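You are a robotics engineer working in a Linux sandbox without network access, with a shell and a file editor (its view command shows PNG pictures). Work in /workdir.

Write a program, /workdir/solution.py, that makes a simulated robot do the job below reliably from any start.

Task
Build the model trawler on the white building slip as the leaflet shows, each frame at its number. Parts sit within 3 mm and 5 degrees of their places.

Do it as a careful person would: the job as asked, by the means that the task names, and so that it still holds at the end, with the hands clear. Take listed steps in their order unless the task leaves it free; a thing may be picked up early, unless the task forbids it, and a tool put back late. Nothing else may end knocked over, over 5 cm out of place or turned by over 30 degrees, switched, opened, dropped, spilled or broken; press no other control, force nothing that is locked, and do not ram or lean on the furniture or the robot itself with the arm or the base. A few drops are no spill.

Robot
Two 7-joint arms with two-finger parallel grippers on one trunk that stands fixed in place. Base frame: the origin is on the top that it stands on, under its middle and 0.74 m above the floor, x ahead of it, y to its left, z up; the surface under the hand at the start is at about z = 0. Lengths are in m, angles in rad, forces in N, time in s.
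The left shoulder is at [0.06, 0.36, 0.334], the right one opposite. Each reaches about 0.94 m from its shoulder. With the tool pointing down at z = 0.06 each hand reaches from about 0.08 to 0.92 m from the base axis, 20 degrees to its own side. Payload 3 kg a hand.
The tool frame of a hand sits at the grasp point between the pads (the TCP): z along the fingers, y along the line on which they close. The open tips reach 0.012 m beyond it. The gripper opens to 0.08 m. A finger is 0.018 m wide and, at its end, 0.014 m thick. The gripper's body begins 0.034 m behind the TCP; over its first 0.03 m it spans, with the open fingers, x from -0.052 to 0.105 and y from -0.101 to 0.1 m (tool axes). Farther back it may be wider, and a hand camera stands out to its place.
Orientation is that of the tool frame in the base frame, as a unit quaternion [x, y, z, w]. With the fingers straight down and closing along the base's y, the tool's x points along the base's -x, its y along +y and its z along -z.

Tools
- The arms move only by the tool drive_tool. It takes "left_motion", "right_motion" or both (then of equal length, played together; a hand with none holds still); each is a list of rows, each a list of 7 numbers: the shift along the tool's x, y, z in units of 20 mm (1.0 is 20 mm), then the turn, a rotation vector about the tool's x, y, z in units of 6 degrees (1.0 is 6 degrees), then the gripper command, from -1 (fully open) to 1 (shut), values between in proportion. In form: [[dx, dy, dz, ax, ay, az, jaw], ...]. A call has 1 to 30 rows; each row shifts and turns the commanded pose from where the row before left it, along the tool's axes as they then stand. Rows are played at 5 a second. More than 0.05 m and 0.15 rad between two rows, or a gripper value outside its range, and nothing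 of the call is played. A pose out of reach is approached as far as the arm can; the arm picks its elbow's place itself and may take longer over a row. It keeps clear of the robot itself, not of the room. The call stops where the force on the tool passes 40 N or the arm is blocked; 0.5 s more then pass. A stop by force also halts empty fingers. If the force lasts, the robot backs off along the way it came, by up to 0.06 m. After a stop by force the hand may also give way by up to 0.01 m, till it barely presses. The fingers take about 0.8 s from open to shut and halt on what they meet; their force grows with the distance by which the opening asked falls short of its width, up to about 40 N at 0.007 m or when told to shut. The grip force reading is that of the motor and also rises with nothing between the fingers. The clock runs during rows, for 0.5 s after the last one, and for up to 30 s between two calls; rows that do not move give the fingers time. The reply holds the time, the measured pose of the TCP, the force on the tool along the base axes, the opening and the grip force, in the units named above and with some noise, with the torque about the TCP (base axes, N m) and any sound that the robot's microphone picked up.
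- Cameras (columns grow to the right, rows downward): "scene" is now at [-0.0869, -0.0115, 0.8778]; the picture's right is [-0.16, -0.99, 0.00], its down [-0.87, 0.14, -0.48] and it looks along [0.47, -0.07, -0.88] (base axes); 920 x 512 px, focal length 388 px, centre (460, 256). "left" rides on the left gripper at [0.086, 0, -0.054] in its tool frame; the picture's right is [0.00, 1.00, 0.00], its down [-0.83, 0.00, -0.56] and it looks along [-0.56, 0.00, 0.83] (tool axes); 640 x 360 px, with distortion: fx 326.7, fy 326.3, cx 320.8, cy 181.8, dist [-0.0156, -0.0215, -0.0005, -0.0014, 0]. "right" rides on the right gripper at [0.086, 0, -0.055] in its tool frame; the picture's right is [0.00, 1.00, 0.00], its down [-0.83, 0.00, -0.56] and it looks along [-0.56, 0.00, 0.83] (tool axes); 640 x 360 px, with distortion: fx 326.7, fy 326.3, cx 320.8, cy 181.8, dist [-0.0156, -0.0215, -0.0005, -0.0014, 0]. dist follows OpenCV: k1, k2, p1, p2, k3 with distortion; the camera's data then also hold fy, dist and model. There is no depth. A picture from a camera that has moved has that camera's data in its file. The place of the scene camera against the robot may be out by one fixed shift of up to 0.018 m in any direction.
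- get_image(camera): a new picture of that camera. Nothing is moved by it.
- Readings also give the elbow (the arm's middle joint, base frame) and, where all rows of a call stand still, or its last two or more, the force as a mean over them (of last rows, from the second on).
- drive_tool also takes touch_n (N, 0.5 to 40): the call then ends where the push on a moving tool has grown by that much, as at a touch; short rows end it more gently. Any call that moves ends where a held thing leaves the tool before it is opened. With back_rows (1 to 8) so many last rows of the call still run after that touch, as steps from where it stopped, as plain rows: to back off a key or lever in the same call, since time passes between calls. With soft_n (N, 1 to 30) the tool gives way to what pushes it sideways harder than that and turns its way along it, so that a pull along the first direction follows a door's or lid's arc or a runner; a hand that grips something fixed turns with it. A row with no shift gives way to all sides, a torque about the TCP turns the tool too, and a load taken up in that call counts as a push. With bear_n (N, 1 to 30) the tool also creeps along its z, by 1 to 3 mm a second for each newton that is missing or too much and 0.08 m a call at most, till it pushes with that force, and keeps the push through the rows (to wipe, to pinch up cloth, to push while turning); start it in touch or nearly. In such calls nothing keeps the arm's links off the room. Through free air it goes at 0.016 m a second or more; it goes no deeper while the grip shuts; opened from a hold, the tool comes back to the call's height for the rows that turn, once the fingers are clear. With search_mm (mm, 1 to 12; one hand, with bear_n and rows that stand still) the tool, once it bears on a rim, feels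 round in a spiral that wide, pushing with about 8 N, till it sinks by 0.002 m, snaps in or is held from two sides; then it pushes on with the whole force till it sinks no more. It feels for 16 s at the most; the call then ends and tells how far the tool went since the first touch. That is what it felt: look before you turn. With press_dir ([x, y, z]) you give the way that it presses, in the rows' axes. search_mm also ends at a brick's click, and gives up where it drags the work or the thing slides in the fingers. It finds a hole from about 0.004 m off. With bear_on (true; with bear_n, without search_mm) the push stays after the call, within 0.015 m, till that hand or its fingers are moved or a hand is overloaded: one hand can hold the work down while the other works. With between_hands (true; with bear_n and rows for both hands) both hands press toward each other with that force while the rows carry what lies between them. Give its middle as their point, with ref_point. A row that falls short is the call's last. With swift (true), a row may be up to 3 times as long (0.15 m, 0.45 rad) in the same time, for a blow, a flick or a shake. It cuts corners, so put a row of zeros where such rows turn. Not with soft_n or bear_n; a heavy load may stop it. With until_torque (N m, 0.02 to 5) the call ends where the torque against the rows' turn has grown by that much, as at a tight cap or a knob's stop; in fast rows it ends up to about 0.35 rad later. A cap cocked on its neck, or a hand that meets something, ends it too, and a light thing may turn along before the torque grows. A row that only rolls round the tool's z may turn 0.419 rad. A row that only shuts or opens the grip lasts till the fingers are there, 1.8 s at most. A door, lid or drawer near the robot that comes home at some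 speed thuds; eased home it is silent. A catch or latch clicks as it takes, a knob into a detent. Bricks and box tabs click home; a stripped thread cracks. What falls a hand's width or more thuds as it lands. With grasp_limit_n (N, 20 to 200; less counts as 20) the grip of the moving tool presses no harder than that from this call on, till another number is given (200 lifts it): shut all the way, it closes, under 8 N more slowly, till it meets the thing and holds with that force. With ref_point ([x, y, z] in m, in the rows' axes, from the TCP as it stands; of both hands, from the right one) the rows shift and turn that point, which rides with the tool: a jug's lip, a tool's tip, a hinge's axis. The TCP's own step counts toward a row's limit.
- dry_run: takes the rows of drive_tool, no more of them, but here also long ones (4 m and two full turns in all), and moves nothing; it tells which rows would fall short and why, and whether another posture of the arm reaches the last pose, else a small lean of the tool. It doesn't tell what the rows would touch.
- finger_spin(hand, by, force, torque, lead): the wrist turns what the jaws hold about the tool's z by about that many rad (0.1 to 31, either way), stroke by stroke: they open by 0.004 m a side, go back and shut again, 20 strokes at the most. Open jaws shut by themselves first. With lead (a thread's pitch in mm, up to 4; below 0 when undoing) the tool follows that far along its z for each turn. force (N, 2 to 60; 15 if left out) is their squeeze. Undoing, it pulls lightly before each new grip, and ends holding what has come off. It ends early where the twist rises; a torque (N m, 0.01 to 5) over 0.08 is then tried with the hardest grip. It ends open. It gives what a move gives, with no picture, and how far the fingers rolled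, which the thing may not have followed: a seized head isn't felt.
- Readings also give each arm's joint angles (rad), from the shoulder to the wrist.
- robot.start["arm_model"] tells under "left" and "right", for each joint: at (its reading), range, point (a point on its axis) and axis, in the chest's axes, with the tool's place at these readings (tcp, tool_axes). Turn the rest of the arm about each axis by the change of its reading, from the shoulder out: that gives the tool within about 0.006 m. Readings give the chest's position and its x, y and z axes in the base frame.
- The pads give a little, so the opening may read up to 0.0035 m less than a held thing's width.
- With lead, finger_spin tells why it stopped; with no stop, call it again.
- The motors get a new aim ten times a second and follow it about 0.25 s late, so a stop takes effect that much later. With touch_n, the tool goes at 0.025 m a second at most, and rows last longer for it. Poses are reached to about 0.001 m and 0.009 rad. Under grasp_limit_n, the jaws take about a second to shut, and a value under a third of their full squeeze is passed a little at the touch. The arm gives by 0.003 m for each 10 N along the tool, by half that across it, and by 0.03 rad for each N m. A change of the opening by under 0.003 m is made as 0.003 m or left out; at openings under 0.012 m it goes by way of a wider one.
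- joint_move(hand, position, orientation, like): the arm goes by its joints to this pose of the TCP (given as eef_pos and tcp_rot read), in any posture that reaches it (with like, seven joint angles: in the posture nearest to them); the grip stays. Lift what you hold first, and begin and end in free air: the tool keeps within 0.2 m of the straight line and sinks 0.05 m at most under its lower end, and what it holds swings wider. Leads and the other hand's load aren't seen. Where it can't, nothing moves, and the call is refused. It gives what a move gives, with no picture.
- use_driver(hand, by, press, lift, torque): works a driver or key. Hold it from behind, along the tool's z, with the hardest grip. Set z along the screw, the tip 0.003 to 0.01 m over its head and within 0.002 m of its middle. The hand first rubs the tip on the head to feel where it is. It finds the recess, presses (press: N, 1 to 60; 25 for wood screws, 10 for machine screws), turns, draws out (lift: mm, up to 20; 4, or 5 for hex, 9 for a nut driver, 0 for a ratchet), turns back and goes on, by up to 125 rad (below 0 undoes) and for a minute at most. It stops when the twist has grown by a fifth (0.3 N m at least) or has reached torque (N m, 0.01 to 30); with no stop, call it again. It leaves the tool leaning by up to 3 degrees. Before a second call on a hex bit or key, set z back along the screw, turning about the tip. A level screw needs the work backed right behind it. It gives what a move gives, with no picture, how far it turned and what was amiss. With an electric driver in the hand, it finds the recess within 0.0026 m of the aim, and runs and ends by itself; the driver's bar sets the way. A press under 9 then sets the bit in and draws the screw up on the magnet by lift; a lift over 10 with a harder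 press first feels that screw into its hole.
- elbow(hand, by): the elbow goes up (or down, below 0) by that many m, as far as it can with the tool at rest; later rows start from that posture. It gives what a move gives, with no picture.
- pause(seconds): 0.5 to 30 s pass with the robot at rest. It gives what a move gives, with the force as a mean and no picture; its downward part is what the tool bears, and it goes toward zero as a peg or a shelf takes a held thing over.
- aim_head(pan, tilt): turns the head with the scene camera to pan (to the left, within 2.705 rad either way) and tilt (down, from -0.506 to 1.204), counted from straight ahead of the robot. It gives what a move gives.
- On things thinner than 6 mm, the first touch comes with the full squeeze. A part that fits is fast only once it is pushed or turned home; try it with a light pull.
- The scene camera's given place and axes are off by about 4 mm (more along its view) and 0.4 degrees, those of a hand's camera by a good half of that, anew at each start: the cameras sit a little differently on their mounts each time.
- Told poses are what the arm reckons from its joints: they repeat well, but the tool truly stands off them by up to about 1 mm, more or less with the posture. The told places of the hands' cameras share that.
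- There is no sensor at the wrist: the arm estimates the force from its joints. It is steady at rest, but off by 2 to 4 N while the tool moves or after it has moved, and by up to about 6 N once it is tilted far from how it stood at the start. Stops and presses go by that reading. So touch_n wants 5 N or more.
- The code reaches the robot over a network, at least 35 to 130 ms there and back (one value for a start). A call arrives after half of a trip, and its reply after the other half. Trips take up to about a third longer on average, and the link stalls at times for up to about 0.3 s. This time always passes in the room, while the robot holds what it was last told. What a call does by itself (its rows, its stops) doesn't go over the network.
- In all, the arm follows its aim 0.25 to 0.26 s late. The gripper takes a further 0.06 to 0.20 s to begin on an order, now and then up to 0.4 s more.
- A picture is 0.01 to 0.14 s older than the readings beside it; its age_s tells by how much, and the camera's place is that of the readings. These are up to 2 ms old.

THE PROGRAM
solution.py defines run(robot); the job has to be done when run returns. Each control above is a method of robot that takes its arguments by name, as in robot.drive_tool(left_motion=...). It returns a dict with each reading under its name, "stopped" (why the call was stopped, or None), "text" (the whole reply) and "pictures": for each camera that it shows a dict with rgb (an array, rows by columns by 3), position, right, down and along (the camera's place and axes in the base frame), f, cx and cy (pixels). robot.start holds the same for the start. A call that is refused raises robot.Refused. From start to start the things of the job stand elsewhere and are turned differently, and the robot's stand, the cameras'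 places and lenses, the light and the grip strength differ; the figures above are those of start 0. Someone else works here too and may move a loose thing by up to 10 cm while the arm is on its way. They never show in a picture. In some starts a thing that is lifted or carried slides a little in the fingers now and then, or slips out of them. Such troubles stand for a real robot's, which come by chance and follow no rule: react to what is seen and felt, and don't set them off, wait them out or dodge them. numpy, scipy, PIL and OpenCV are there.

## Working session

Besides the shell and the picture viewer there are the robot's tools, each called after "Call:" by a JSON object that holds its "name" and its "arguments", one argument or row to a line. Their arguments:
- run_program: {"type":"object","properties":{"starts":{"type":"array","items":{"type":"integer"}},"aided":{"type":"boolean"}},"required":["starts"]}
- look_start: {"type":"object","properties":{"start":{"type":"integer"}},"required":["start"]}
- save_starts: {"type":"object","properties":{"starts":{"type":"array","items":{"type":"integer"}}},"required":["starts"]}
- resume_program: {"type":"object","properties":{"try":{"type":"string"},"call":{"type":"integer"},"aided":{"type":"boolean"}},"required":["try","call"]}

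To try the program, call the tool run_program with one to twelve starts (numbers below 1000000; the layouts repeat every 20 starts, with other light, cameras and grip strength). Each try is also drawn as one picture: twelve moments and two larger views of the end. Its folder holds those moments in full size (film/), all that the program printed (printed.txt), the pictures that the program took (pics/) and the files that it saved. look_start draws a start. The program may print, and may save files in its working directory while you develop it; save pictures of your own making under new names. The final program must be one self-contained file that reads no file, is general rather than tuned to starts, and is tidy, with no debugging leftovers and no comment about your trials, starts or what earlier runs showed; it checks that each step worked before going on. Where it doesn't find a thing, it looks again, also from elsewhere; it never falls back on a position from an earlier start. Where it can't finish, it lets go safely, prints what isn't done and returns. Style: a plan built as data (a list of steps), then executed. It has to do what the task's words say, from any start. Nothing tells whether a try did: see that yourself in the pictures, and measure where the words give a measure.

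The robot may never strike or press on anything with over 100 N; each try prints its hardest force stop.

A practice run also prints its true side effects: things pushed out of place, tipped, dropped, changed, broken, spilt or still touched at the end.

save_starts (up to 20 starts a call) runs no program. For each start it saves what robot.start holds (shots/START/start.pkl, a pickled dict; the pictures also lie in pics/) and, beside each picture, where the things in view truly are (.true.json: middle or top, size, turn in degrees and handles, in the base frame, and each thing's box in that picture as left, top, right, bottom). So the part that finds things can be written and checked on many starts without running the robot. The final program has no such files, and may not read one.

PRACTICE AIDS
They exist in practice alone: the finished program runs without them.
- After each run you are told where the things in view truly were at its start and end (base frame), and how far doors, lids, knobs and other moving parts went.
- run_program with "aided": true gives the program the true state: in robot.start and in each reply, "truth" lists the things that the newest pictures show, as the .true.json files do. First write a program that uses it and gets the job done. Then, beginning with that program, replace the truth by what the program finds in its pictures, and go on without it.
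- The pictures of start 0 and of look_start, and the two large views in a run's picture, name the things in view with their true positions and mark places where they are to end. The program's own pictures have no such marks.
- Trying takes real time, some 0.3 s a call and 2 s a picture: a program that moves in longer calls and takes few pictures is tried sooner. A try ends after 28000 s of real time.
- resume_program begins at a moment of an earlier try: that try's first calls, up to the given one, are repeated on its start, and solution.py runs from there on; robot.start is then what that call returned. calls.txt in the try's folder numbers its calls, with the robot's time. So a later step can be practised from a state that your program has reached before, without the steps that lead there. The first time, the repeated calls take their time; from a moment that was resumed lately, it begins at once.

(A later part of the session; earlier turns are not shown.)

```bash
cd /workdir/dev; cat src/40_arm.py src/50_hand.py src/60_parts.py
```

```text
# -------------------------------------------------------------- kinematics

def turns(axes, angles):
    return Rotation.from_rotvec(axes * angles[:, None]).as_matrix()


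class Arm:
    """The joint model of one arm. Joint angles are in rad; its methods work on many postures at once."""

    EASY = np.array([0, 0.3, 0, 2.1, 0, 0.75, 0])

    def __init__(self, model, chest):
        self.zero = np.array(model["at"])
        self.low, self.high = np.array(model["range"]).T + [[0.05], [-0.05]]
        self.low[3] = 0.75  # keeps the elbow from stretching out
        self.axes = unit(np.array(model["axis"]) @ chest[:3, :3].T)
        self.points = apply(chest, np.array(model["point"]) * 1000)
        tool_axes = Rotation.from_matrix(np.array(model["tool_axes"]).T).as_matrix()
        self.tool = chest @ pose(np.array(model["tcp"]) * 1000, tool_axes)
        self.shoulder = self.points[1]

    def forward(self, q):
        """Tool poses, joint axes and joint places."""
        R, t = np.tile(np.eye(3), (len(q), 1, 1)), np.zeros((len(q), 3))
        axes, points = [], []
        for i in range(7):
            axes.append(R @ self.axes[i])
            points.append(R @ self.points[i] + t)
            turn = turns(axes[i], q[:, i] - self.zero[i])
            R, t = turn @ R, np.einsum("nij,nj->ni", turn, t - points[i]) + points[i]
        return poses(t, R) @ self.tool, np.stack(axes, 1), np.stack(points, 1)

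    def _seed(self, goals):
        q = np.tile(self.EASY, (len(goals), 1))
        wrist = goals[:, :3, 3] - 210 * goals[:, :3, 2] - self.shoulder
        q[:, 0] = np.arctan2(wrist[:, 1], wrist[:, 0]) * self.axes[0, 2]
        tool, axes, _ = self.forward(q)
        turn = Rotation.from_matrix(goals[:, :3, :3] @ tool[:, :3, :3].transpose(0, 2, 1)).as_quat()
        twist = 2 * np.arctan2((turn[:, :3] * axes[:, 6]).sum(1), turn[:, 3])
        middle = (self.low[6] + self.high[6]) / 2
        q[:, 6] = (twist - middle + math.pi) % (2 * math.pi) - math.pi + middle
        return q

    def solve(self, goals, seeds=None):
        """Postures for tool poses and their strain, which is infinite where a pose is not reached."""
        goals = np.reshape(goals, (-1, 4, 4))
        q = self._seed(goals) if seeds is None else np.reshape(seeds, (-1, 7)).copy()
        ease = np.array([0, 0, 20, 0, 4, 0, 0])
        for _ in range(25):
            tool, axes, points = self.forward(q)
            turn = Rotation.from_matrix(goals[:, :3, :3] @ tool[:, :3, :3].transpose(0, 2, 1)).as_rotvec()
            error = np.c_[goals[:, :3, 3] - tool[:, :3, 3], 300 * turn]
            J = np.concatenate([np.cross(axes, tool[:, None, :3, 3] - points), 300 * axes], 2)
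            excess = q - np.clip(q, self.low, self.high)
            stiffness = 30 + ease + 1e6 * (excess != 0)
            step = np.linalg.solve(J @ J.transpose(0, 2, 1) + stiffness[:, None] * np.eye(7),
                                   J @ error[..., None] - (ease * q + 1e6 * excess)[..., None])[..., 0]
            q += step / np.maximum(1, np.abs(step).max(1, keepdims=True) / 0.35)
        tight = np.maximum(0, 1 - np.minimum(q - self.low, self.high - q) / 0.2)
        strain = q[:, 2] ** 2 + 0.2 * q[:, 4] ** 2 + (tight ** 2).sum(1) + np.maximum(1.9 - q[:, 3], 0)
        reached = (np.linalg.norm(error, axis=1) < 1.5) & (np.abs(excess).max(1) < 0.01)
        return q, np.where(reached, strain, np.inf)


# ------------------------------------------------------------------ motion

def shell(xs, ys, zs, pitch):
    """Points on a box (tool axes): all over its end at zs[0], and rings at the other levels."""
    x, y = np.meshgrid(*(np.linspace(a, b, 1 + math.ceil((b - a) / pitch)) for a, b in (xs, ys)))
    rim = np.isin(x, xs) | np.isin(y, ys)
    return np.vstack([np.c_[x[m], y[m], np.full(m.sum(), z)] for z, m in zip(zs, [rim | True] + [rim] * len(zs))])


TIP = 12.5
FINGER_BOXES = [((-9, 9), (0, 14), (TIP, 6, 0, -7), 4), ((-10, 10), (1, 19), (-8, -19), 5),
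                ((-11, 11), (1, 27), (-20, -34), 5)]
BODY_BOXES = [((-22, 22), (-102, 102), (-34, -49), 11), ((-31, 31), (-102, 102), (-50, -75, -100), 13),
              ((-52, -30), (-17, 17), (-44, -83), 11), ((72, 108), (-14, 14), (-48, -82), 10),
              ((30, 72), (-14, 14), (-55, -82), 10), ((-45, 45), (-45, 45), (-110, -155, -200), 23)]
FINGER_POINTS, BODY_POINTS = (np.vstack([shell(*box) for box in boxes]) for boxes in (FINGER_BOXES, BODY_BOXES))
BODY = blocks(*[(*xs, *ys, min(zs), max(zs)) for xs, ys, zs, _ in BODY_BOXES], paint=None)
LENS_PLACE, LENS_AXIS = np.array([86, 0, -54]), unit(np.array([-0.56, 0, 0.83]))
WIDE_OPEN = 80.0
HEADROOM = 18.0     # kept under the hand and its load before they travel


def finger_points(opening):
    one = FINGER_POINTS + opening / 2 * EY
    return np.vstack([one, one * (1, -1, 1)])


def room_by_gripper(points, opening):
    """How far each set of points (tool axes) stays from the gripper."""
    folded = np.stack([points[..., 0], np.abs(points[..., 1]) - opening / 2, points[..., 2]], -1)
    rooms = []
    for boxes, places in ((BODY_BOXES, points), (FINGER_BOXES, folded)):
        for box in boxes:
            low, high = np.array([(min(span), max(span)) for span in box[:3]]).T
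            rooms.append(np.maximum(low - places, places - high).max(-1).min(-1))
    return np.min(rooms, axis=0)


class Relief(Lens):
    """The heights of the known things, one pixel a mm, and the bounds of the free room."""

    FAR = 1e6

    def __init__(self, things, bounds, floor=0.0):
        super().__init__(pose((400, 0, self.FAR), np.diag([1.0, -1, -1])), (self.FAR,) * 2, (500, 850), (1000, 1700))
        nearness = self.render(things)[0]
        self.grown = {0: np.maximum(self.FAR - 1 / np.maximum(nearness, 1e-9), floor)}
        self.bounds = bounds

    def heights(self, points, margin=0):
        if margin not in self.grown:
            grow = cv2.dilate if margin > 0 else cv2.erode
            self.grown[margin] = grow(self.grown[0], np.ones((2 * abs(margin) + 1,) * 2, np.uint8))
        return self.grown[margin][self.index((points[..., :2] - self.told[:2, 3]) * (1, -1) + self.centre)]

    def room(self, points, margin=0):
        """How far each set of points could sink before it meets something that is within the margin sideways."""
        return (points[..., 2] - self.heights(points, margin)).min(-1)

    def room_aside(self, points):
        low, high = self.bounds
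        return np.minimum(points[..., :2] - low, high - points[..., :2]).min((-1, -2))

    def room_for_arm(self, tools, joints):
        """The distances of gripper, wrist and elbow from the bounds, the things and the robot's own feet.

        What hangs above the work is never seen, so the arm may only rise high close to the robot.
        """
        body, elbow, wrist = apply_each(tools, BODY_POINTS[::3]), joints[:, 3:4], joints[:, 5:]
        overhead = np.maximum(665 - wrist[..., 2], 430 - wrist[..., 0]).min(1)
        feet = np.linalg.norm(np.abs(body[..., :2]) - np.abs(joints[:, :1, :2]), axis=2)
        feet = (feet - np.interp(body[..., 2], (130, 190, 260), (76, 88, 120))).min(1)
        return np.array([self.room_aside(body), self.room_aside(elbow) - 85, self.room_aside(wrist) - 60,
                         self.room(wrist, 50) - 70, overhead, feet])


class Rig:
    """The robot with its latest readings."""

    def __init__(self, robot):
        self.robot, self.readings = robot, robot.start
        self.hands = [Hand(self, "left", 1), Hand(self, "right", -1)]

    def call(self, control, **arguments):
        try:
            self.readings = getattr(self.robot, control)(**arguments)
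        except self.robot.Refused as refusal:
            raise Trouble(f"{control} was refused: {refusal}") from refusal
        return self.readings["stopped"]


class Hand:
    def __init__(self, rig, name, side):
        self.rig, self.name, self.side = rig, name, side
        start = rig.readings
        chest = pose(np.array(start["chest position"]) * 1000, np.array(start["chest axes"]).T)
        self.arm, self.camera = Arm(start["arm_model"][name], chest), Camera()
        self.home = pose(self.arm.shoulder + (270, -10 * side, 305), tool_down(-90 * side))
        self.aim, self.asked = self.pose, WIDE_OPEN
        self.load = self.held = self.width = None   # the held part, its pose in tool axes, its thickness

    @property
    def other(self):
        return next(hand for hand in self.rig.hands if hand is not self)

    def reading(self, key):
        return np.array(self.rig.readings[f"{self.name}_{key}"], float)

    @property
    def pose(self):
        return pose(self.reading("eef_pos") * 1000, Rotation.from_quat(self.reading("tcp_rot")).as_matrix())

    @property
    def posture(self):
        return self.reading("joint angles")

    @property
    def opening(self):
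        return float(self.reading("width")) * 1000

    @property
    def at_home(self):
        return gap(self.pose, self.home)[0] < 20

    @property
    def points(self):
        """Gripper and load in tool axes, with room for a load that is held off its balance to swing down."""
        points = [BODY_POINTS, finger_points(self.opening)[::2]]
        if self.load:
            load, up = apply(self.held, self.load.shape.outline), self.pose[2, :3]
            lever = abs(np.cross(apply(self.held, self.load.shape.balance), up)[1])
            points += [load, load[::2] - min(1.5 * lever, 25) * up]
        return np.vstack(points)

    def hold(self, part, held, width):
        self.load, self.held, self.width = part, held, width
        part.pose, part.sure = self.pose @ held, True

    def _arrived(self, goal, stopped, may_stop):
        distance, angle = gap(self.pose, goal)
        short = bool(stopped) or distance > 4 or angle > 3
        self.aim = self.pose if short else goal
        if self.load:
            self.load.pose = self.pose @ self.held
            if self.opening < self.asked + 1.5 or "left the tool" in str(stopped):
                self.load.sure = False
                part, self.load = self.load, None
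                raise Trouble(f"the {part.name} slipped out of the fingers")
        if short and not may_stop:
            raise Trouble(f"the {self.name} hand did not arrive: {stopped or 'it fell short'}")
        return not short

    def _drive(self, rows, **feel):
        rows = [[*map(float, row), 1 - self.asked / 40] for row in rows]
        return self.rig.call("drive_tool", **{f"{self.name}_motion": rows}, **feel)

    def glide(self, *legs, touch=None):
        """Moves in straight legs, each a goal and a pace in mm a row; tells whether it arrived."""
        rows, here = [], self.aim
        for goal, pace in legs:
            shift, turn = goal[:3, 3] - here[:3, 3], rotvec(here[:3, :3].T @ goal[:3, :3])
            count = math.ceil(max(np.linalg.norm(shift) / pace, np.linalg.norm(turn) / min(pace / 2, 6), 1))
            count = min(count, 30 // len(legs))
            rows += [np.r_[shift @ here[:3, :3] @ from_rotvec(turn * i / count) / 20, turn / 6] / count
                     for i in range(count)]
            here = goal
        return self._arrived(here, self._drive(rows, **({"touch_n": touch} if touch else {})), touch)

    def feel_around(self, width, direction):
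        """Presses lightly along the direction and spirals till the load sinks; then goes on to the next touch."""
        stopped = self._drive(np.zeros((2, 6)), bear_n=6, search_mm=width,
                              press_dir=(direction @ self.aim[:3, :3]).tolist())
        self._arrived(self.pose, stopped, True)
        self.glide((shifted(self.aim, -1.5 * direction), 1.5))
        self.glide((shifted(self.aim, 30 * direction), 1.5), touch=5)

    def slide(self, shift):
        """Moves sideways while bearing down lightly."""
        count = math.ceil(np.linalg.norm(shift) / 4)
        rows = [np.r_[shift @ self.aim[:3, :3] / 20 / count, 0, 0, 0]] * count
        stopped = self._drive(rows, bear_n=6, press_dir=(-self.aim[2, :3]).tolist())
        self._arrived(self.pose, stopped, True)

    def squeeze(self, width):
        """Shuts the fingers on a thing in small steps, and gives way where they meet something fixed."""
        at_rest = self.reading("contact_force")
        while self.asked > max(width - 12, 0):
            self.grip(self.asked - 3.5 if self.asked > 6.5 else 0)
            push = self.reading("contact_force") - at_rest
            if np.linalg.norm(push) > 6:
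                self.glide((shifted(self.aim, 1.2 * unit(push)), 1))

    def grip(self, *openings):
        for self.asked in openings:
            if self._drive(np.zeros((1, 6))):
                self.aim = self.pose

    def _balls(self, postures):
        """Centres and radii of balls that cover the forearm, the gripper and its load."""
        tools, _, joints = self.arm.forward(postures)
        forearm, points = np.linspace(joints[:, 3], joints[:, 5], 7, axis=1), self.points[::11]
        return np.hstack([forearm, apply_each(tools, points)]), np.r_[np.full(7, 60), np.full(len(points), 12)]

    def clearance(self, postures, relief):
        """How much room there is in each posture, one row for each kind of obstacle."""
        tools, _, joints = self.arm.forward(postures)
        rooms = [relief.room(apply_each(tools, self.points), 8), *relief.room_for_arm(tools, joints)]
        if not self.other.at_home:
            (mine, radii), ((yours,), more) = self._balls(postures), self.other._balls(self.other.posture[None])
            rooms.append([(cdist(centres, yours) - radii[:, None] - more).min() for centres in mine])
        return np.array(rooms)

    def _routes(self, start, end):
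        """Lists of postures that lead from start to end, the most direct first."""
        yield [end]
        ends = self.arm.forward(np.array([start, end]))[0][:, :3, 3]
        detours = itertools.product((0, -50, 50, -110, 110), (0, -120, 120), (0, 40, 90, 150, 220))
        for detour, shares in itertools.product(sorted(detours, key=np.linalg.norm), ([0.5], [0.25, 0.75], [0, 0.5, 1])):
            shares = np.array(shares)[:, None]
            seeds = start + shares * (end - start)
            stops = self.arm.forward(seeds)[0]
            places = ends[0] + shares * (ends[1] - ends[0]) + detour
            outward = (places - self.arm.shoulder) * (1, 1, 0)
            stops[:, :3, 3] = places + unit(outward) * np.maximum(315 - np.linalg.norm(outward, axis=1), 0)[:, None]
            postures, strain = self.arm.solve(stops, seeds)
            if np.isfinite(strain).all():
                yield [*postures, end]

    def rise_clear(self, relief):
        lack = HEADROOM - relief.room(apply(self.pose, self.points), 12)
        if lack > 5:
            self.glide((shifted(self.aim, lack * EZ), 10))

    def travel(self, goal, relief):
        """Goes to the goal by the joints, on a way that is clear of the relief."""
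        self.rise_clear(relief)
        start, ((end,), (strain,)) = self.posture, self.arm.solve(goal)
        if not np.isfinite(strain):
            raise Trouble(f"the {self.name} hand cannot reach {goal[:3, 3].round()}")
        wanted = np.minimum(8, self.clearance(np.array([start, end]), relief).min(1) - 2)
        least_lack, way = 7, None
        for route in self._routes(start, end):
            legs = [np.linspace(a, b, 3 + int(np.abs(b - a).max() / 0.03)) for a, b in zip([start] + route, route)]
            lack = (wanted - self.clearance(np.vstack(legs), relief).min(1)).max()
            if lack < least_lack:
                least_lack, way = lack, legs
            if lack <= 0:
                break
        if not way:
            raise Trouble(f"the {self.name} hand has no clear way")
        for leg in way:
            self._swing(leg, goal if leg is way[-1] else self.arm.forward(leg[-1:])[0][0])

    def _swing(self, postures, goal):
        """Goes through the postures by the joints, or by rows where the robot refuses that."""
        try:
            stopped = self.rig.call("joint_move", hand=self.name, position=(goal[:3, 3] / 1000).tolist(),
                                    orientation=Rotation.from_matrix(goal[:3, :3]).as_quat().tolist(),
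                                    like=postures[-1].tolist())
        except Trouble:
            for stop in [*self.arm.forward(postures)[0][8:-1:8], goal]:
                self.glide((stop, 20))
        else:
            self._arrived(goal, stopped, False)

    def snap(self):
        picture = self.rig.robot.get_image(camera=self.name)["pictures"][self.name]
        return View(picture, self.camera, self.pose, self.opening)


# ------------------------------------------------------------------- parts

@dataclass
class Grasp:
    tool: np.ndarray    # pose of the tool in the part's axes
    width: float
    cost: float
    grounded: bool = False      # the fingertips have to reach right down to what the part lies on
    askew: np.ndarray = None    # the tool's pose before the fingers shut, if the part then has to turn into line

    @property
    def approach(self):
        return self.tool if self.askew is None else self.askew


def pinches(sites, closing, width, tilts, approach=-EZ):
    """Grasps at the sites (place, cost), both ways round and leaning about the closing axis.

    Those cost less that lean little and have the camera over the part.
    """
    grasps = []
    for (place, cost), way, tilt in itertools.product(sites, (1, -1), tilts):
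        y, z = way * closing, rot(closing, tilt) @ approach
        x = np.cross(y, z)
        blind = x[:2] @ place[:2] > 9
        grasps.append(Grasp(pose(place, np.c_[x, y, z]), width, cost + abs(tilt) / 25 + 0.5 * blind))
    return grasps


def all_round(sites, width, tilts):
    """Grasps on something round that stands upright."""
    return [grasp for axis, _ in diameters(width) for grasp in pinches(sites, axis, width, tilts)]


def by_the_tips(sites, closing, width, depth, tilts, down=-EZ):
    """Grasps whose fingertips end `depth` beyond the sites."""
    grasps = []
    for (place, cost), tilt in itertools.product(sites, tilts):
        reach = TIP * math.cos(math.radians(tilt)) + 9 * abs(math.sin(math.radians(tilt)))
        grasps += pinches([(place + (depth - reach) * down, cost)], closing, width, [tilt], down)
    return grasps


def lines(points, *crossings):
    """Lines through a part along which the fingers can shut: a point, a direction and the part's width there."""
    return [(np.array(point, float), axis, width) for point in points for axis, width in crossings]


def diameters(width):
    return [(rot(EZ, yaw) @ EY, width) for yaw in range(0, 180, 30)]


# How far the fingertips reach beyond a line, and the cost of that.
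DEPTHS = ((0.5, 0.8), (3.4, 0.3), (8, 0))
# By what share of its slope a line is taken more level than it lies, and by what angle it is taken from aside.
SKEWS = ((0.5, 0), (0.75, 0), (1, 0), (0, 18), (0, -18), (0.8, 18), (0.8, -18))


def holds(part, up, skews=((0, 0),), depths=DEPTHS, tilts=(0, 12, 25, 40, 55)):
    """Grasps from above along the lines of a part that lies with the given direction up."""
    grasps = []
    for (point, axis, width), (share, yaw), (depth, cost) in itertools.product(part.lines, skews, depths):
        slope = math.degrees(math.asin(np.clip(axis @ up, -1, 1)))
        roll, level = -share * slope, unit(np.cross(axis, up))
        if abs(slope + roll) > 50 or abs(roll) > 36 or share and abs(roll) < 4:
            continue
        down = np.cross(axis, level)
        cost += np.linalg.norm(point - part.shape.balance) / 40 + abs(slope + roll) / 30 + math.hypot(roll, yaw) / 10
        reach = depth + width / 2 * math.sin(math.radians(abs(roll)))
        skew = turned(np.eye(4), rot(down, yaw) @ rot(level, roll), point)
        grasps += [replace(grasp, grounded=depth < 1, askew=skew @ grasp.tool)
                   for grasp in by_the_tips([(point, cost)], axis, width, reach, either_way(*tilts), down)]
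    return grasps


def either_way(*angles):
    return sorted({sign * angle for angle in angles for sign in (1, -1)}, key=abs)


@dataclass(eq=False)
class Part(Thing):
    name: str = ""
    seat: np.ndarray = None     # its pose in the boat's axes
    entry: float = 0.0          # how far it slides down into its seat
    grasps: list = None         # those with which it can be seated
    lines: list = None          # where else it can be held, for when it has fallen over
    rests: list = None          # the ways it can lie; the first is upright
    twins: tuple = (0,)         # turns about its own z that leave it the same
    reversible: bool = False    # it is the same upside down
    mix_ups: tuple = ()         # moves that leave it nearly the same
    stand: Shape = None         # what holds it upright in the kit
    perch: float = 0.0          # how high that stand holds it over the board
    onto: Thing = None          # the deck that carries it
    sturdy: bool = False        # it stays put in the fingers while they feel for the seat
    leads: tuple = ()           # poses at which it may have been glimpsed
    sure: bool = False          # its pose is known and nothing has happened to it since
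    placed: bool = False

    def off(self, T):
        """How far it lies from a pose, whichever way round."""
        return min(apart(self.shape, self.pose @ pose(R=rot(EZ, angle)), T) for angle in self.twins)

    def is_at(self, T):
        shift = math.dist(apply(self.pose, self.shape.middle), apply(T, self.shape.middle))
        return shift < 2.5 and self.off(T) < 2.5 + self.shape.radius / 40


UPRIGHT = [np.eye(3)] * 2
ON_SIDE, ON_FACE = ([rot(axis, 90), rot(axis, -90)] for axis in (EX, EY))
LEANS, STEEP_LEANS = either_way(0, 8, 16, 26), either_way(0, 10, 20, 32, 45, 58)


def make_keel():
    sites = [((x, 0, -12), abs(x - 8) / 35) for x in (8, -25, 45, -55, 75)]
    return Part(keel_shape(), name="keel", seat=pose((0, 0, SHEER)), entry=10, rests=UPRIGHT + ON_SIDE,
                grasps=pinches(sites, EY, 4, either_way(0, 10, 25, 40)),
                lines=lines([(x, 0, -30) for x in (-112, -90, -50, -28, 10, 50, 70, 110, 128)], (EZ, 60))
                + lines([(x, 0, z) for x in (-128, -50, 10, 70, 130) for z in (-6, -54)], (EY, 4)),
                mix_ups=(pose((20, 0, 0), rot(EZ, 180)),), stand=KEEL_STAND, sturdy=True)


def make_frame(k):
    half, height, power = FRAMES[k]
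    sites = [((0, y, z), abs(y) / 20 + abs(z + 5) / 10)
             for y in either_way(14, 17, 20, 30) for z in (-2, -5) if abs(y) < half - 1]
    parallel = [(0, y, -height / 2) for y in either_way(0, 4, 10, 20, 30) if abs(y / half) ** power < 0.025 * power]
    rim = [(0, y, z) for y, z in mirrored([(6, -5), (half - 5, -5), (half - 8, -height / 2), (8, 7 - height)], 0)]
    return Part(frame_shape(k), name=f"frame {k + 1}", seat=pose((STATIONS[k], 0, SHEER)), entry=height,
                grasps=pinches(sites, EX, 4, either_way(0, 12, 24, 36, 48)),
                lines=lines(parallel, (EZ, height)) + lines(rim, (EX, 4)) + lines([(0, 0, -9)], (EY, 2 * half)),
                rests=UPRIGHT + 2 * ON_FACE + [rot(EY, 180)] + [rot(EY, tilt) @ rot(EX, turn)
                                                                for tilt in (50, -50) for turn in range(0, 360, 90)],
                twins=(0, 180), stand=FRAME_STAND, perch=50 - height, sturdy=True)


def make_stringer(side, y):
    sites = [((x, 0, 0), abs(x) / 12) for x in either_way(0, 4, 36)]
    return Part(stringer_shape(), name=f"{side} stringer", seat=pose((-10, y, SHEER - 5)), entry=10,
                grasps=by_the_tips(sites, EY, 5, 4.5, either_way(0, 10, 18)),
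                lines=lines([(x, 0, 0) for x in either_way(0, 25, 45, 75, 102)], (EY, 5), (EZ, 10)),
                rests=UPRIGHT + ON_SIDE, twins=(0, 180), reversible=True, stand=STRINGER_STAND, perch=5)


DECK_RESTS = 2 * UPRIGHT + [rot(EX, angle) for angle in (45, -45, 85, -85, 140, -140, 180)]


def make_aft_deck():
    funnel = all_round([((FUNNEL, 0, 39), 0.5), ((FUNNEL, 0, 45), 1.2)], 16, LEANS)
    rim = [(x, y, 2) for x, y in mirrored([(-86, 10), (-50, 32), (0, 42), (53, 46), (54, 15)], 1)]
    return Part(aft_deck_shape(), name="aft deck", seat=pose((PLUG, 0, SHEER)), entry=7, rests=DECK_RESTS,
                grasps=pinches([((-4, 0, 19), 0)], EY, 40, LEANS) + funnel,
                lines=lines(rim, (EZ, 4)) + lines([(-4, 0, 14)], (EY, 40)) + lines([(-74, 0, 2)], (EY, 67))
                + lines([(FUNNEL, 0, 34)], *diameters(16)))


def make_fore_deck():
    rim = [(x, y, 2) for x, y in mirrored([(-48, 15), (-48, 47), (0, 40), (50, 25), (95, 4)], 1)]
    return Part(fore_deck_shape(), name="fore deck", seat=pose((HATCH, 0, SHEER)), entry=7, rests=DECK_RESTS,
                grasps=pinches([((6, 0, 19), 0), ((6, 0, 22), 0.3)], EY, 36, LEANS)
                + pinches([((0, 0, 21), 0.3)], EX, 38, LEANS),
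                lines=lines(rim, (EZ, 4)) + lines([(0, 0, 15)], (EY, 36)) + lines([(55, 0, 2)], (EY, 66))
                + lines([(0, y, 15) for y in either_way(0, 10)], (EX, 38))
                + lines([(SOCKET - HATCH, 0, 16)], *diameters(16)))


def make_wheelhouse(deck):
    sites = [((0, 0, 14), 0), ((0, 0, 18), 0.6), ((0, 0, 21.2), 2)]
    sites += [((x, y, 14), 0.8) for x, y in ((8, 0), (-8, 0), (0, 8), (0, -8))]
    return Part(wheelhouse_shape(), name="wheelhouse", seat=pose((PLUG, 0, SHEER + 35)), entry=7,
                grasps=pinches([s for s in sites if not s[0][1]], EY, 40, STEEP_LEANS)
                + pinches([s for s in sites if not s[0][0]], EX, 42, STEEP_LEANS),
                lines=lines([(x, 0, -7) for x in either_way(0, 9)], (EY, 36))
                + lines([(0, y, -7) for y in either_way(0, 9)], (EX, 36)) + lines([(0, 0, 14)], (EY, 40), (EX, 42))
                + lines([(-14, 0, -1), (0, 14, -1), (0, -14, -1)], (EZ, 33)),
                rests=2 * UPRIGHT + [rot(a, t) for a in (EX, EY) for t in (86, -86)] + [rot(EY, 171)],
                mix_ups=tuple(pose(R=rot(EZ, angle)) for angle in (90, 180, 270)), onto=deck)


def make_mast(deck):
    return Part(mast_shape(), name="mast", seat=pose((SOCKET, 0, SHEER + 66)), entry=16, rests=UPRIGHT + ON_SIDE,
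                grasps=all_round([((0, 0, -1), 0), ((0, 0, 8), 1.2)], 9, STEEP_LEANS),
                lines=lines([(0, 0, -36), (0, 0, -26)], *diameters(10))
                + lines([(0, 0, -56), (0, 0, 8)], *diameters(9)),
                twins=tuple(range(0, 360, 30)), stand=MAST_STAND, onto=deck)


def make_kit():
    """The parts by the steps of the leaflet; within a step their order is free."""
    aft_deck, fore_deck = make_aft_deck(), make_fore_deck()
    return [[make_keel()], [make_frame(k) for k in range(len(FRAMES))],
            [make_stringer("port", 21), make_stringer("starboard", -21)], [aft_deck, fore_deck],
            [make_wheelhouse(aft_deck)], [make_mast(fore_deck)]]
```

```bash
cd /workdir/dev; cat src/70_site.py src/75_choice.py
```

```text
# ---------------------------------------------------- knowing where things are

TABLE, BOARD_TOP, SLIP_TOP = 0.0, 10.0, 26.0
LOW_FLIGHT, HIGH_FLIGHT = 55.0, 105.0   # hands travel above the first, or above the second while a part is astray


class Site:
    """The hands, and all that has been seen of the work."""

    def __init__(self, robot):
        self.hands = Rig(robot).hands
        self.board, self.leaflet, self.slip = Thing(board_shape()), Thing(leaflet_shape()), Thing(slip_shape())
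        self.kit = make_kit()
        self.parts, self.stands = sum(self.kit, []), []
        self.hull = None        # the boat's axes; they lean with the keel in its slot
        self.in_doubt = False   # something went wrong that may have shifted the board

    def things(self, *without):
        known = [self.board, self.leaflet, self.slip] + self.stands + self.parts
        return [thing for thing in known if thing.pose is not None and thing not in without]

    @property
    def built(self):
        return [part for part in self.parts if part.placed]

    @property
    def lean(self):
        return rotvec((inv(self.slip.pose) @ self.hull)[:3, :3])[0]

    @property
    def upright(self):
        return self.hull @ pose(R=rot(EX, -self.lean))

    @property
    def holder(self):
        return next((hand for hand in self.hands if hand.load), None)

    def move_hull(self, hull):
        self.hull = hull
        for part in self.built:
            part.pose = hull @ part.seat

    def note(self, part, T):
        """Keeps where a part was seen, and with its first sighting the stand that it came in."""
        if part.reversible and T[2, 2] < 0:
            T = T @ pose(R=rot(EX, 180))
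        if part.stand and part.pose is None and T[2, 2] > 0.95:
            self.stands.append(Thing(part.stand, T))
        part.pose, part.sure = T, True

    def relief(self, *without, extra=(), floor=TABLE):
        """What the hands have to keep clear of. The free room is taken to end a hand's length beyond the board."""
        bounds = np.array([[-400.0, -520], [720, 520]])
        if self.board.pose is not None:
            corners = apply(self.board.pose, self.board.shape.outline)
            bounds[1] = corners[:, 0].max() + 190, max(corners[:, 1].max() + 220, bounds[1, 1])
            bounds[0, 1] = min(corners[:, 1].min() - 220, bounds[0, 1])
        return Relief(self.things(*without, *(hand.load for hand in self.hands)) + list(extra), bounds, floor)

    def airspace(self, *without):
        return self.relief(*without, floor=LOW_FLIGHT if all(part.sure for part in self.parts) else HIGH_FLIGHT)

    def park(self, hand):
        if not hand.at_home:
            hand.travel(hand.home, self.airspace())

    def travel(self, hand, goal):
        """Moves one hand; the other makes way, unless it holds a part."""
        if not hand.other.load:
            self.park(hand.other)
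        hand.travel(goal, self.airspace())

    def look(self, target, distance, yaws=None, pitch=5, hands=None, ignoring=()):
        """A view of the target from a free place, as near to one of the yaws and to the pitch as can be."""
        relief, sight = self.airspace(), self.relief(*ignoring)
        angles = np.array(list(itertools.product(range(-180, 180, 15), {pitch, 0, 12, 24, 36}, (1, 1.25, 1.6))))
        R = np.array([tool_down(yaw, tilt) for yaw, tilt, _ in angles])
        eyes = target - distance * angles[:, 2:] * (R @ LENS_AXIS)
        goals = poses(eyes - R @ LENS_PLACE, R)
        rays = target + np.linspace(0.12, 1, 40)[:, None] * (eyes - target)[:, None]
        wish = np.abs(angles[:, 1] - pitch) / 20 + 4 * (angles[:, 2] - 1) + 2.5 * (sight.room(rays, 8) < 0)
        if self.holder:
            wish += 5 * (room_by_gripper(apply(inv(self.holder.pose), rays), WIDE_OPEN) < 5)
        if yaws is not None:
            wish += np.abs(wrap(angles[:, :1] - yaws)).min(1) / 15
        options = []
        for hand in hands or self.hands:
            postures, strain = hand.arm.solve(goals)
            cost = wish + strain + np.abs(postures - hand.posture).max(1) / 4 + 1.5 * hand.at_home
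            cost[hand.clearance(postures, relief).min(0) < HEADROOM] = np.inf
            options.append((cost.min(), hand, goals[cost.argmin()]))
        cost, hand, goal = min(options, key=lambda option: option[0])
        if not np.isfinite(cost):
            raise Trouble(f"no camera gets a view of {np.round(target)}")
        self.travel(hand, goal)
        if not hand.load and hand.asked < WIDE_OPEN:
            hand.grip(WIDE_OPEN)
        return hand.snap()

    def look_around(self, target, distance, count=2, ignoring=()):
        """Views of the target from several sides."""
        views, yaws = [], None
        for _ in range(count):
            views.append(self.look(target, distance, yaws, ignoring=ignoring))
            used = [math.degrees(math.atan2(-v.hand_pose[0, 1], v.hand_pose[1, 1])) for v in views]
            yaws = [yaw for yaw in range(0, 360, 15) if np.abs(wrap(yaw - np.array(used))).min() > 70] or None
        return views

    def find_slip(self):
        """Finds the slip, the board under it and the leaflet beside it; returns the views."""
        level, views = [np.eye(3)], []
        for y in (0, 200, -200, 400, -400):
            views.append(self.look(np.array([400, y, TABLE]), 380, [0], 14))
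            found = identify(self.slip.shape, views, self.things(self.slip), level, [BOARD_TOP])
            if found and found[0].sound:
                self.slip.pose = found[0].pose
                return views
        raise Trouble("the building slip is nowhere to be seen")

    def find_board_and_leaflet(self, views):
        def off_board(guesses):
            return (np.abs((inv(self.board.pose) @ guesses)[:, :2, 3]) > (360, 160)).any(1)

        for thing, rest, allowed in ((self.board, np.eye(3), anywhere), (self.leaflet, rot(EY, 28), off_board)):
            found = identify(thing.shape, views, self.things(thing), [rest], [TABLE], allowed)
            if not found:
                return
            thing.pose = found[0].pose

    def calibrate(self, hand):
        """Shows the slip to the hand's camera from four sides; returns the views and the slip's pose."""
        target = self.slip.pose[:3, 3] - 15 * EX
        views = [self.look(target, distance, [-hand.side * yaw], pitch, [hand])
                 for yaw, pitch, distance in ((0, 10, 210), (90, 34, 250), (90, 0, 215), (180, 20, 220))]
        slip, support = calibrate(hand.camera, views, self.slip, [])
        if support < 0.6:
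            raise Trouble(f"the {hand.name} camera's views of the slip do not agree")
        return views, slip

    def candidates(self, part, views, near=np.zeros(3), within=np.inf, in_stand=False):
        """Fits of the part to the views, the best first; places in the air or inside other things are left out."""
        scene, ground = self.things(part), self.relief(part, *self.stands)
        rests, floors, hints = part.rests, [TABLE, BOARD_TOP, BOARD_TOP, BOARD_TOP + part.perch], list(part.leads)
        if in_stand:
            rests, floors = rests[:1], floors[-1:]
        elif part.pose is not None:
            floors += [SLIP_TOP, SLIP_TOP + SHEER, SLIP_TOP + apply(part.seat, part.shape.outline)[:, 2].min()]
            hints = [part.pose, self.hull @ part.seat] + [s.pose for s in self.stands if s.shape is part.stand]

        def allowed(guesses):
            points = apply_each(guesses, part.shape.dabs[0][::6])
            free = ((points[..., 2] > ground.heights(points) - 4).mean(1) > 0.7) & (ground.room(points, 8) < 28)
            places = guesses[:, :2, 3]
            for hand in self.hands:
                from_foot = places - hand.arm.shoulder[:2]
                free &= (from_foot[:, 0] > 20) & (np.linalg.norm(from_foot, axis=1) > 115)
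            return free & (ground.room_aside(points) > 0) & (np.linalg.norm(places - near[:2], axis=1) < within)

        def worth(f):
            return gain(Thing(part.shape, f.pose), views, scene)

        found = [f for f in identify(part.shape, views, scene, rests, floors, allowed, hints)[:3] if worth(f) > 0.2]
        if found and part.mix_ups:
            rivals = [fit_one(part.shape, found[0].pose @ mix_up, views, scene, (2, 2, 0.3, 0.2, 0.2, 1), (6, 3))
                      for mix_up in part.mix_ups]
            found[0] = max(found[0], *rivals, key=worth)
        return found

    def survey(self):
        """Calibrates both cameras and notes where everything stands."""
        views = self.find_slip()
        self.find_board_and_leaflet(views)
        slips = []
        for hand in sorted(self.hands, key=lambda h: h.at_home):
            close_ups, slip = self.calibrate(hand)
            slips.append(slip)
            end = max(apply(self.board.pose, [(300, 0, 10), (-300, 0, 10)]), key=lambda p: p[1] * hand.side)
            views += [close_ups[1]] + [self.look(end, 330, [-hand.side * yaw], 12, [hand]) for yaw in (100, 0)]
        self.slip.pose = shifted(turned(slips[0], from_rotvec(rotvec((slips[1] @ inv(slips[0]))[:3, :3]) / 2),
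                                        slips[0][:3, 3]), (slips[1] - slips[0])[:3, 3] / 2)
        self.move_hull(self.slip.pose)
        self.find_board_and_leaflet(views)
        self.take_stock(views)

    def take_stock(self, views):
        """Notes the parts that the views show clearly; each one found helps to tell the others apart."""
        for part in sorted(self.parts, key=lambda p: ("deck" not in p.name, -p.shape.radius)):
            found = self.candidates(part, views, in_stand=bool(part.stand))
            part.leads = [f.pose for f in found[:2] if f.merit > 0.25]
            if found and found[0].sound and found[0].points >= 100 and found[0].pose[2, 2] > 0.9:
                self.note(part, found[0].pose)

    def examine(self, part, place):
        """Looks for the part closely around a place; tells whether it is there."""
        distance = max(180, 1.6 * part.shape.radius)
        for _ in range(2):
            views = self.look_around(place, distance, ignoring=[part])
            found = self.candidates(part, views, place, 130 + part.shape.radius)
            if not found or found[0].merit < 0.2:
                return False
            middle = apply(found[0].pose, part.shape.middle)
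            if found[0].sound and np.linalg.norm(middle - place) < 0.35 * distance:
                self.note(part, found[0].pose)
                return True
            place = middle
        return False

    def follow_up(self, part, leads):
        """Looks closely at each pose, or at the ground under it, till the part is found."""
        ground = self.relief(part)
        places = [apply(lead, part.shape.middle) for lead in leads]
        return any(self.examine(part, np.r_[p[:2], min(p[2], ground.heights(p, 8) + 30)]) for p in places)

    def locate(self, part):
        """Finds the part where it was last seen, or else anywhere around the board."""
        if self.follow_up(part, part.leads if part.pose is None else [part.pose]):
            return
        last = (self.slip if part.pose is None else part).pose[:3, 3]
        spots = apply(self.board.pose, [(x, y, 0) for x in (-340, 0, 340) for y in (90, -90)])
        for spot in sorted(spots, key=lambda p: np.linalg.norm(p - last)):
            found = self.candidates(part, self.look_around(spot, 330), spot, 330)
            if self.follow_up(part, [f.pose for f in found[:2] if f.merit > 0.25]):
                return
        raise Trouble(f"the {part.name} is nowhere to be seen")

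    def measure_hull(self, views, deck=None):
        """Updates where the hull stands and how it leans, as the views see it; last by one deck, if that is given."""
        slip = fit([self.slip], views, self.things(self.slip), self.slip.pose, (0.7, 0.7, 0.3, 0.05, 0.1, 0.15), (8, 3))
        self.move_hull((slip.pose if slip.sound else self.slip.pose) @ pose(R=rot(EX, self.lean)))
        for things, spread, reaches in ((self.built, (0.15, 0.6, 0.3, 3.0, 0.1, 0.15), (20, 6, 3)),
                                        ([deck] if deck else [], (0.8, 0.6, 0.2, 0.1, 0.1, 0.3), (6, 3))):
            hull = things and fit(things, views, self.things(*things), self.hull, spread, reaches)
            if hull and hull.sound:
                self.move_hull(hull.pose)

    def follow_board(self, views):
        """If the views show that the board has shifted, takes all that stands on it along."""
        things = [self.board, self.slip] + self.stands
        kept, seen = (fit(things, views, self.things(*things), self.slip.pose, np.multiply((6, 6, 0.1, 0, 0, 1.5), k),
                          (20, 6, 3)) for k in (0.05, 1))
        if seen.sound and seen.merit > kept.merit + 0.05 and apart(self.slip.shape, seen.pose, self.slip.pose) > 1.5:
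            shift = seen.pose @ inv(self.slip.pose)
            for thing in self.things(self.leaflet, *(hand.load for hand in self.hands)):
                thing.pose = shift @ thing.pose
            self.move_hull(shift @ self.hull)

    def check_board(self):
        views = self.look_around(self.slip.pose[:3, 3], 260, ignoring=self.built)
        self.follow_board(views)
        self.measure_hull(views)
        self.in_doubt = False


# --------------------------------------------------------- choosing a grasp

# How much wider than the part the fingers open, the margin that they then keep from things, and the cost of that.
PICK_SPARES = ((26, 3, 0), (18, 2, 0.3), (12, 1, 0.6), (8, 0, 0.9), (4, -1, 3))
PUT_SPARES = ((40, 6, 0), (24, 3, 0), (16, 2, 0), (12, 1, 0.3), (9, 0, 0.6), (3.5, -1, 1.5))


def finger_room(relief, tools, widths, spares, slack=0):
    """For each tool pose the widest of the openings for which the gripper has room, and a cost for tightness."""
    body = apply_each(tools, BODY_POINTS)
    tight = 0.6 * (relief.room(body, 12) < 8) + 0.8 * (relief.room(body, 6) < 3)
    tight[relief.room(body, 2) < 3] = np.inf
    costs, openings = np.full(len(tools), np.inf), np.zeros(len(tools))
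    for i in np.flatnonzero(np.isfinite(tight) & (tools[:, 2, 2] < 0)):
        for spare, margin, cost in spares:
            openings[i] = min(widths[i] + spare, WIDE_OPEN)
            if relief.room(apply(tools[i], finger_points(openings[i])), margin) > 0.5 - slack:
                costs[i] = tight[i] + cost
                break
    return costs, openings


def rise_over(relief, tools, points):
    """How far the points (tool axes) have to rise from each tool pose to be free to travel."""
    return np.maximum(HEADROOM + 2 - relief.room(apply_each(tools, points), 12), 20)


def hovering(site, tool, points, least=0.0):
    """The tool pose raised till the points (tool axes) are free to travel."""
    return shifted(tool, max(rise_over(site.airspace(), tool[None], points)[0], least) * EZ)


def reach_cost(hand, relief, tools, starts, wanted):
    """The arm's strain at each wanted tool pose and at the pose from which it goes there."""
    costs = np.full(len(tools), np.inf)
    if wanted.any():
        first, strain = hand.arm.solve(starts[wanted])
        second, more = hand.arm.solve(tools[wanted], first)
        for postures in (first, second):
            reached, _, joints = hand.arm.forward(postures)
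            strain[relief.room_for_arm(reached, joints).min(0) < 5] = np.inf
        costs[wanted] = strain + more
    return costs


def access(site, part, at, grasps, spares):
    """The cost of each grasp for each hand with the part at that pose, and the openings that have room there."""
    relief, air = site.relief(part, extra=[Thing(part.shape, at)]), site.airspace(part)
    tools = at @ np.reshape([grasp.tool for grasp in grasps], (-1, 4, 4))
    costs, openings = finger_room(relief, tools, [grasp.width for grasp in grasps], spares)
    rises = np.maximum(rise_over(air, tools, finger_points(30)), rise_over(air, at[None], part.shape.outline))
    starts = shifted(tools, rises[:, None] * EZ)
    return costs + [reach_cost(hand, relief, tools, starts, np.isfinite(costs)) for hand in site.hands], openings


def pick_costs(site, part, grasps):
    costs, openings = access(site, part, part.pose, grasps, PICK_SPARES)
    return costs + [grasp.cost for grasp in grasps] + [[0.4 * hand.at_home] for hand in site.hands], openings


def put_costs(site, part, grasps):
    """The cost of seating the part by hand, way round and grasp, and the openings for letting go."""
    ways = [replace(grasp, tool=pose(R=rot(EZ, angle)) @ grasp.tool) for angle in part.twins for grasp in grasps]
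    costs, openings = access(site, part, site.hull @ part.seat, ways, PUT_SPARES)
    return costs.reshape(2, len(part.twins), -1), openings.reshape(len(part.twins), -1)


def cheapest(costs, count=1):
    """The indices of the lowest finite costs."""
    return [np.unravel_index(i, costs.shape) for i in np.argsort(costs, axis=None)[:count] if costs.flat[i] < np.inf]


def plan_pick(site, part):
    """Hand, grasp and opening for picking the part up: to seat it, else to hand it over, else to lay it elsewhere."""
    for holds in (part.grasps, part.grasps + part.holds, askew(part.grasps + part.holds)):
        costs, openings = pick_costs(site, part, holds)
        if holds is part.grasps:
            options = cheapest(costs + put_costs(site, part, holds)[0].min(1))
        else:
            options = plan_handovers(site, part, holds, costs) or cheapest(costs)
        for h, i, *_ in options:
            return site.hands[h], holds[i], openings[i]
    raise Blocked(f"no hand can get at the {part.name}")


def plan_put(site, hand):
    """Settles which way round the held part goes in; returns the opening for letting go, or None if it cannot."""
    part = hand.load
    costs, openings = put_costs(site, part, [Grasp(inv(hand.held), hand.width, 0)])
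    for twin, _ in cheapest(costs[site.hands.index(hand)]):
        hand.hold(part, hand.held @ pose(R=rot(EZ, -part.twins[twin])), hand.width)
        return openings[twin, 0]
    return None


MEETING = np.array([380.0, 0, 270])
STAND_OFF = pose((0, 0, -65))   # from where a hand reaches for a part that the other one holds
RELAY_SPARE = 20.0


def room_between(holds, grasps):
    """How far two grippers on one part stay apart, for each hold of the giver and each grasp of the taker."""
    def one_way(these, those):
        clouds = np.array([apply(g.tool, np.vstack([BODY_POINTS, finger_points(g.width + RELAY_SPARE)[::2]]))
                           for g in those], np.float32)
        return np.array([room_by_gripper(apply(inv(g.tool), clouds), g.width) for g in these])

    return np.minimum(one_way(holds, grasps), one_way(grasps, holds).T)


def plan_meeting(site, giver, hold, grasp):
    """The pose of the part at which the two hands meet most easily, and the strain there."""
    relief = site.airspace()
    mine, yours = hold.tool[:3, 2], grasp.tool[:3, 2]
    across = turn_onto(unit(yours - mine), giver.side * EY)
    R = np.array([rot(EZ, yaw) @ rot(EX, bank) @ rot(EY, roll) @ across
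                  for yaw in (0, -30, 30) for bank in (0, -15, 15) for roll in range(0, 360, 20)])
    places = poses(MEETING - R @ (hold.tool + grasp.tool)[:3, 3] / 2, R)
    costs = np.where((R @ (mine + yours))[:, 2] < 0.1, 0, np.inf)
    for hand, tools in ((giver, places @ hold.tool), (giver.other, places @ grasp.tool)):
        costs += reach_cost(hand, relief, tools, tools @ STAND_OFF, np.isfinite(costs))
    return places[costs.argmin()], costs.min()


def plan_handovers(site, part, holds, hold_costs):
    """Handovers, the best first: the numbers of the giver and of its hold, the taker's grasp and the part's pose."""
    grasp_costs = put_costs(site, part, part.grasps)[0].min(1) + [grasp.cost for grasp in part.grasps]
    rows, columns = ([i for i, in cheapest(costs.min(0), 80)] for costs in (hold_costs, grasp_costs))
    if not rows or not columns:
        return []
    room = room_between([holds[i] for i in rows], [part.grasps[j] for j in columns])
    crowding = np.where(room > 3, 12 / np.maximum(room, 3), np.inf)
    costs, options = hold_costs[:, rows, None] + grasp_costs[::-1, None, columns] + crowding, []
    for h, i, j in cheapest(costs, 16):
        grasp = part.grasps[columns[j]]
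        place, strain = plan_meeting(site, site.hands[h], holds[rows[i]], grasp)
        options.append((costs[h, i, j] + strain, (h, rows[i], grasp, place)))
    return [plan for cost, plan in sorted(options, key=lambda option: option[0]) if cost < np.inf]


def plan_rest(site, hand):
    """The tool pose at which the held part rests on a free spot of the board."""
    part, relief = hand.load, site.relief()
    up = min((rest[2] for rest in part.rests), key=lambda v: round(hand.held[2, :3] @ v, 1) - 0.5 * v[2])
    level = turn_onto(part.pose[:3, :3] @ up, EZ) @ hand.pose[:3, :3]
    spots = apply(site.board.pose, list(itertools.product(range(-330, 331, 30), range(-150, 151, 30), [0])))
    tools = np.concatenate([poses(spots, rot(EZ, yaw) @ level) for yaw in range(0, 360, 45)])
    load = apply(hand.held, part.shape.outline)
    tools[:, 2, 3] -= (load @ level[2]).min()
    load = apply_each(tools, load[::3])
    costs = sum(1.0 * (relief.room(load, margin) < -2) for margin in (12, 20, 30, 45, 65))
    costs += finger_room(relief, tools, np.full(len(tools), hand.width), PUT_SPARES[2:3], slack=3)[0]
    costs[(relief.room(load, 5) < -2) | (relief.heights(load).min(1) < BOARD_TOP / 2)] = np.inf
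    starts = shifted(tools, rise_over(site.airspace(), tools, hand.points)[:, None] * EZ)
    for i in cheapest(costs + reach_cost(hand, relief, tools, starts, np.isfinite(costs))):
        return tools[i]
    raise Trouble(f"there is no free spot for the {part.name}")
```

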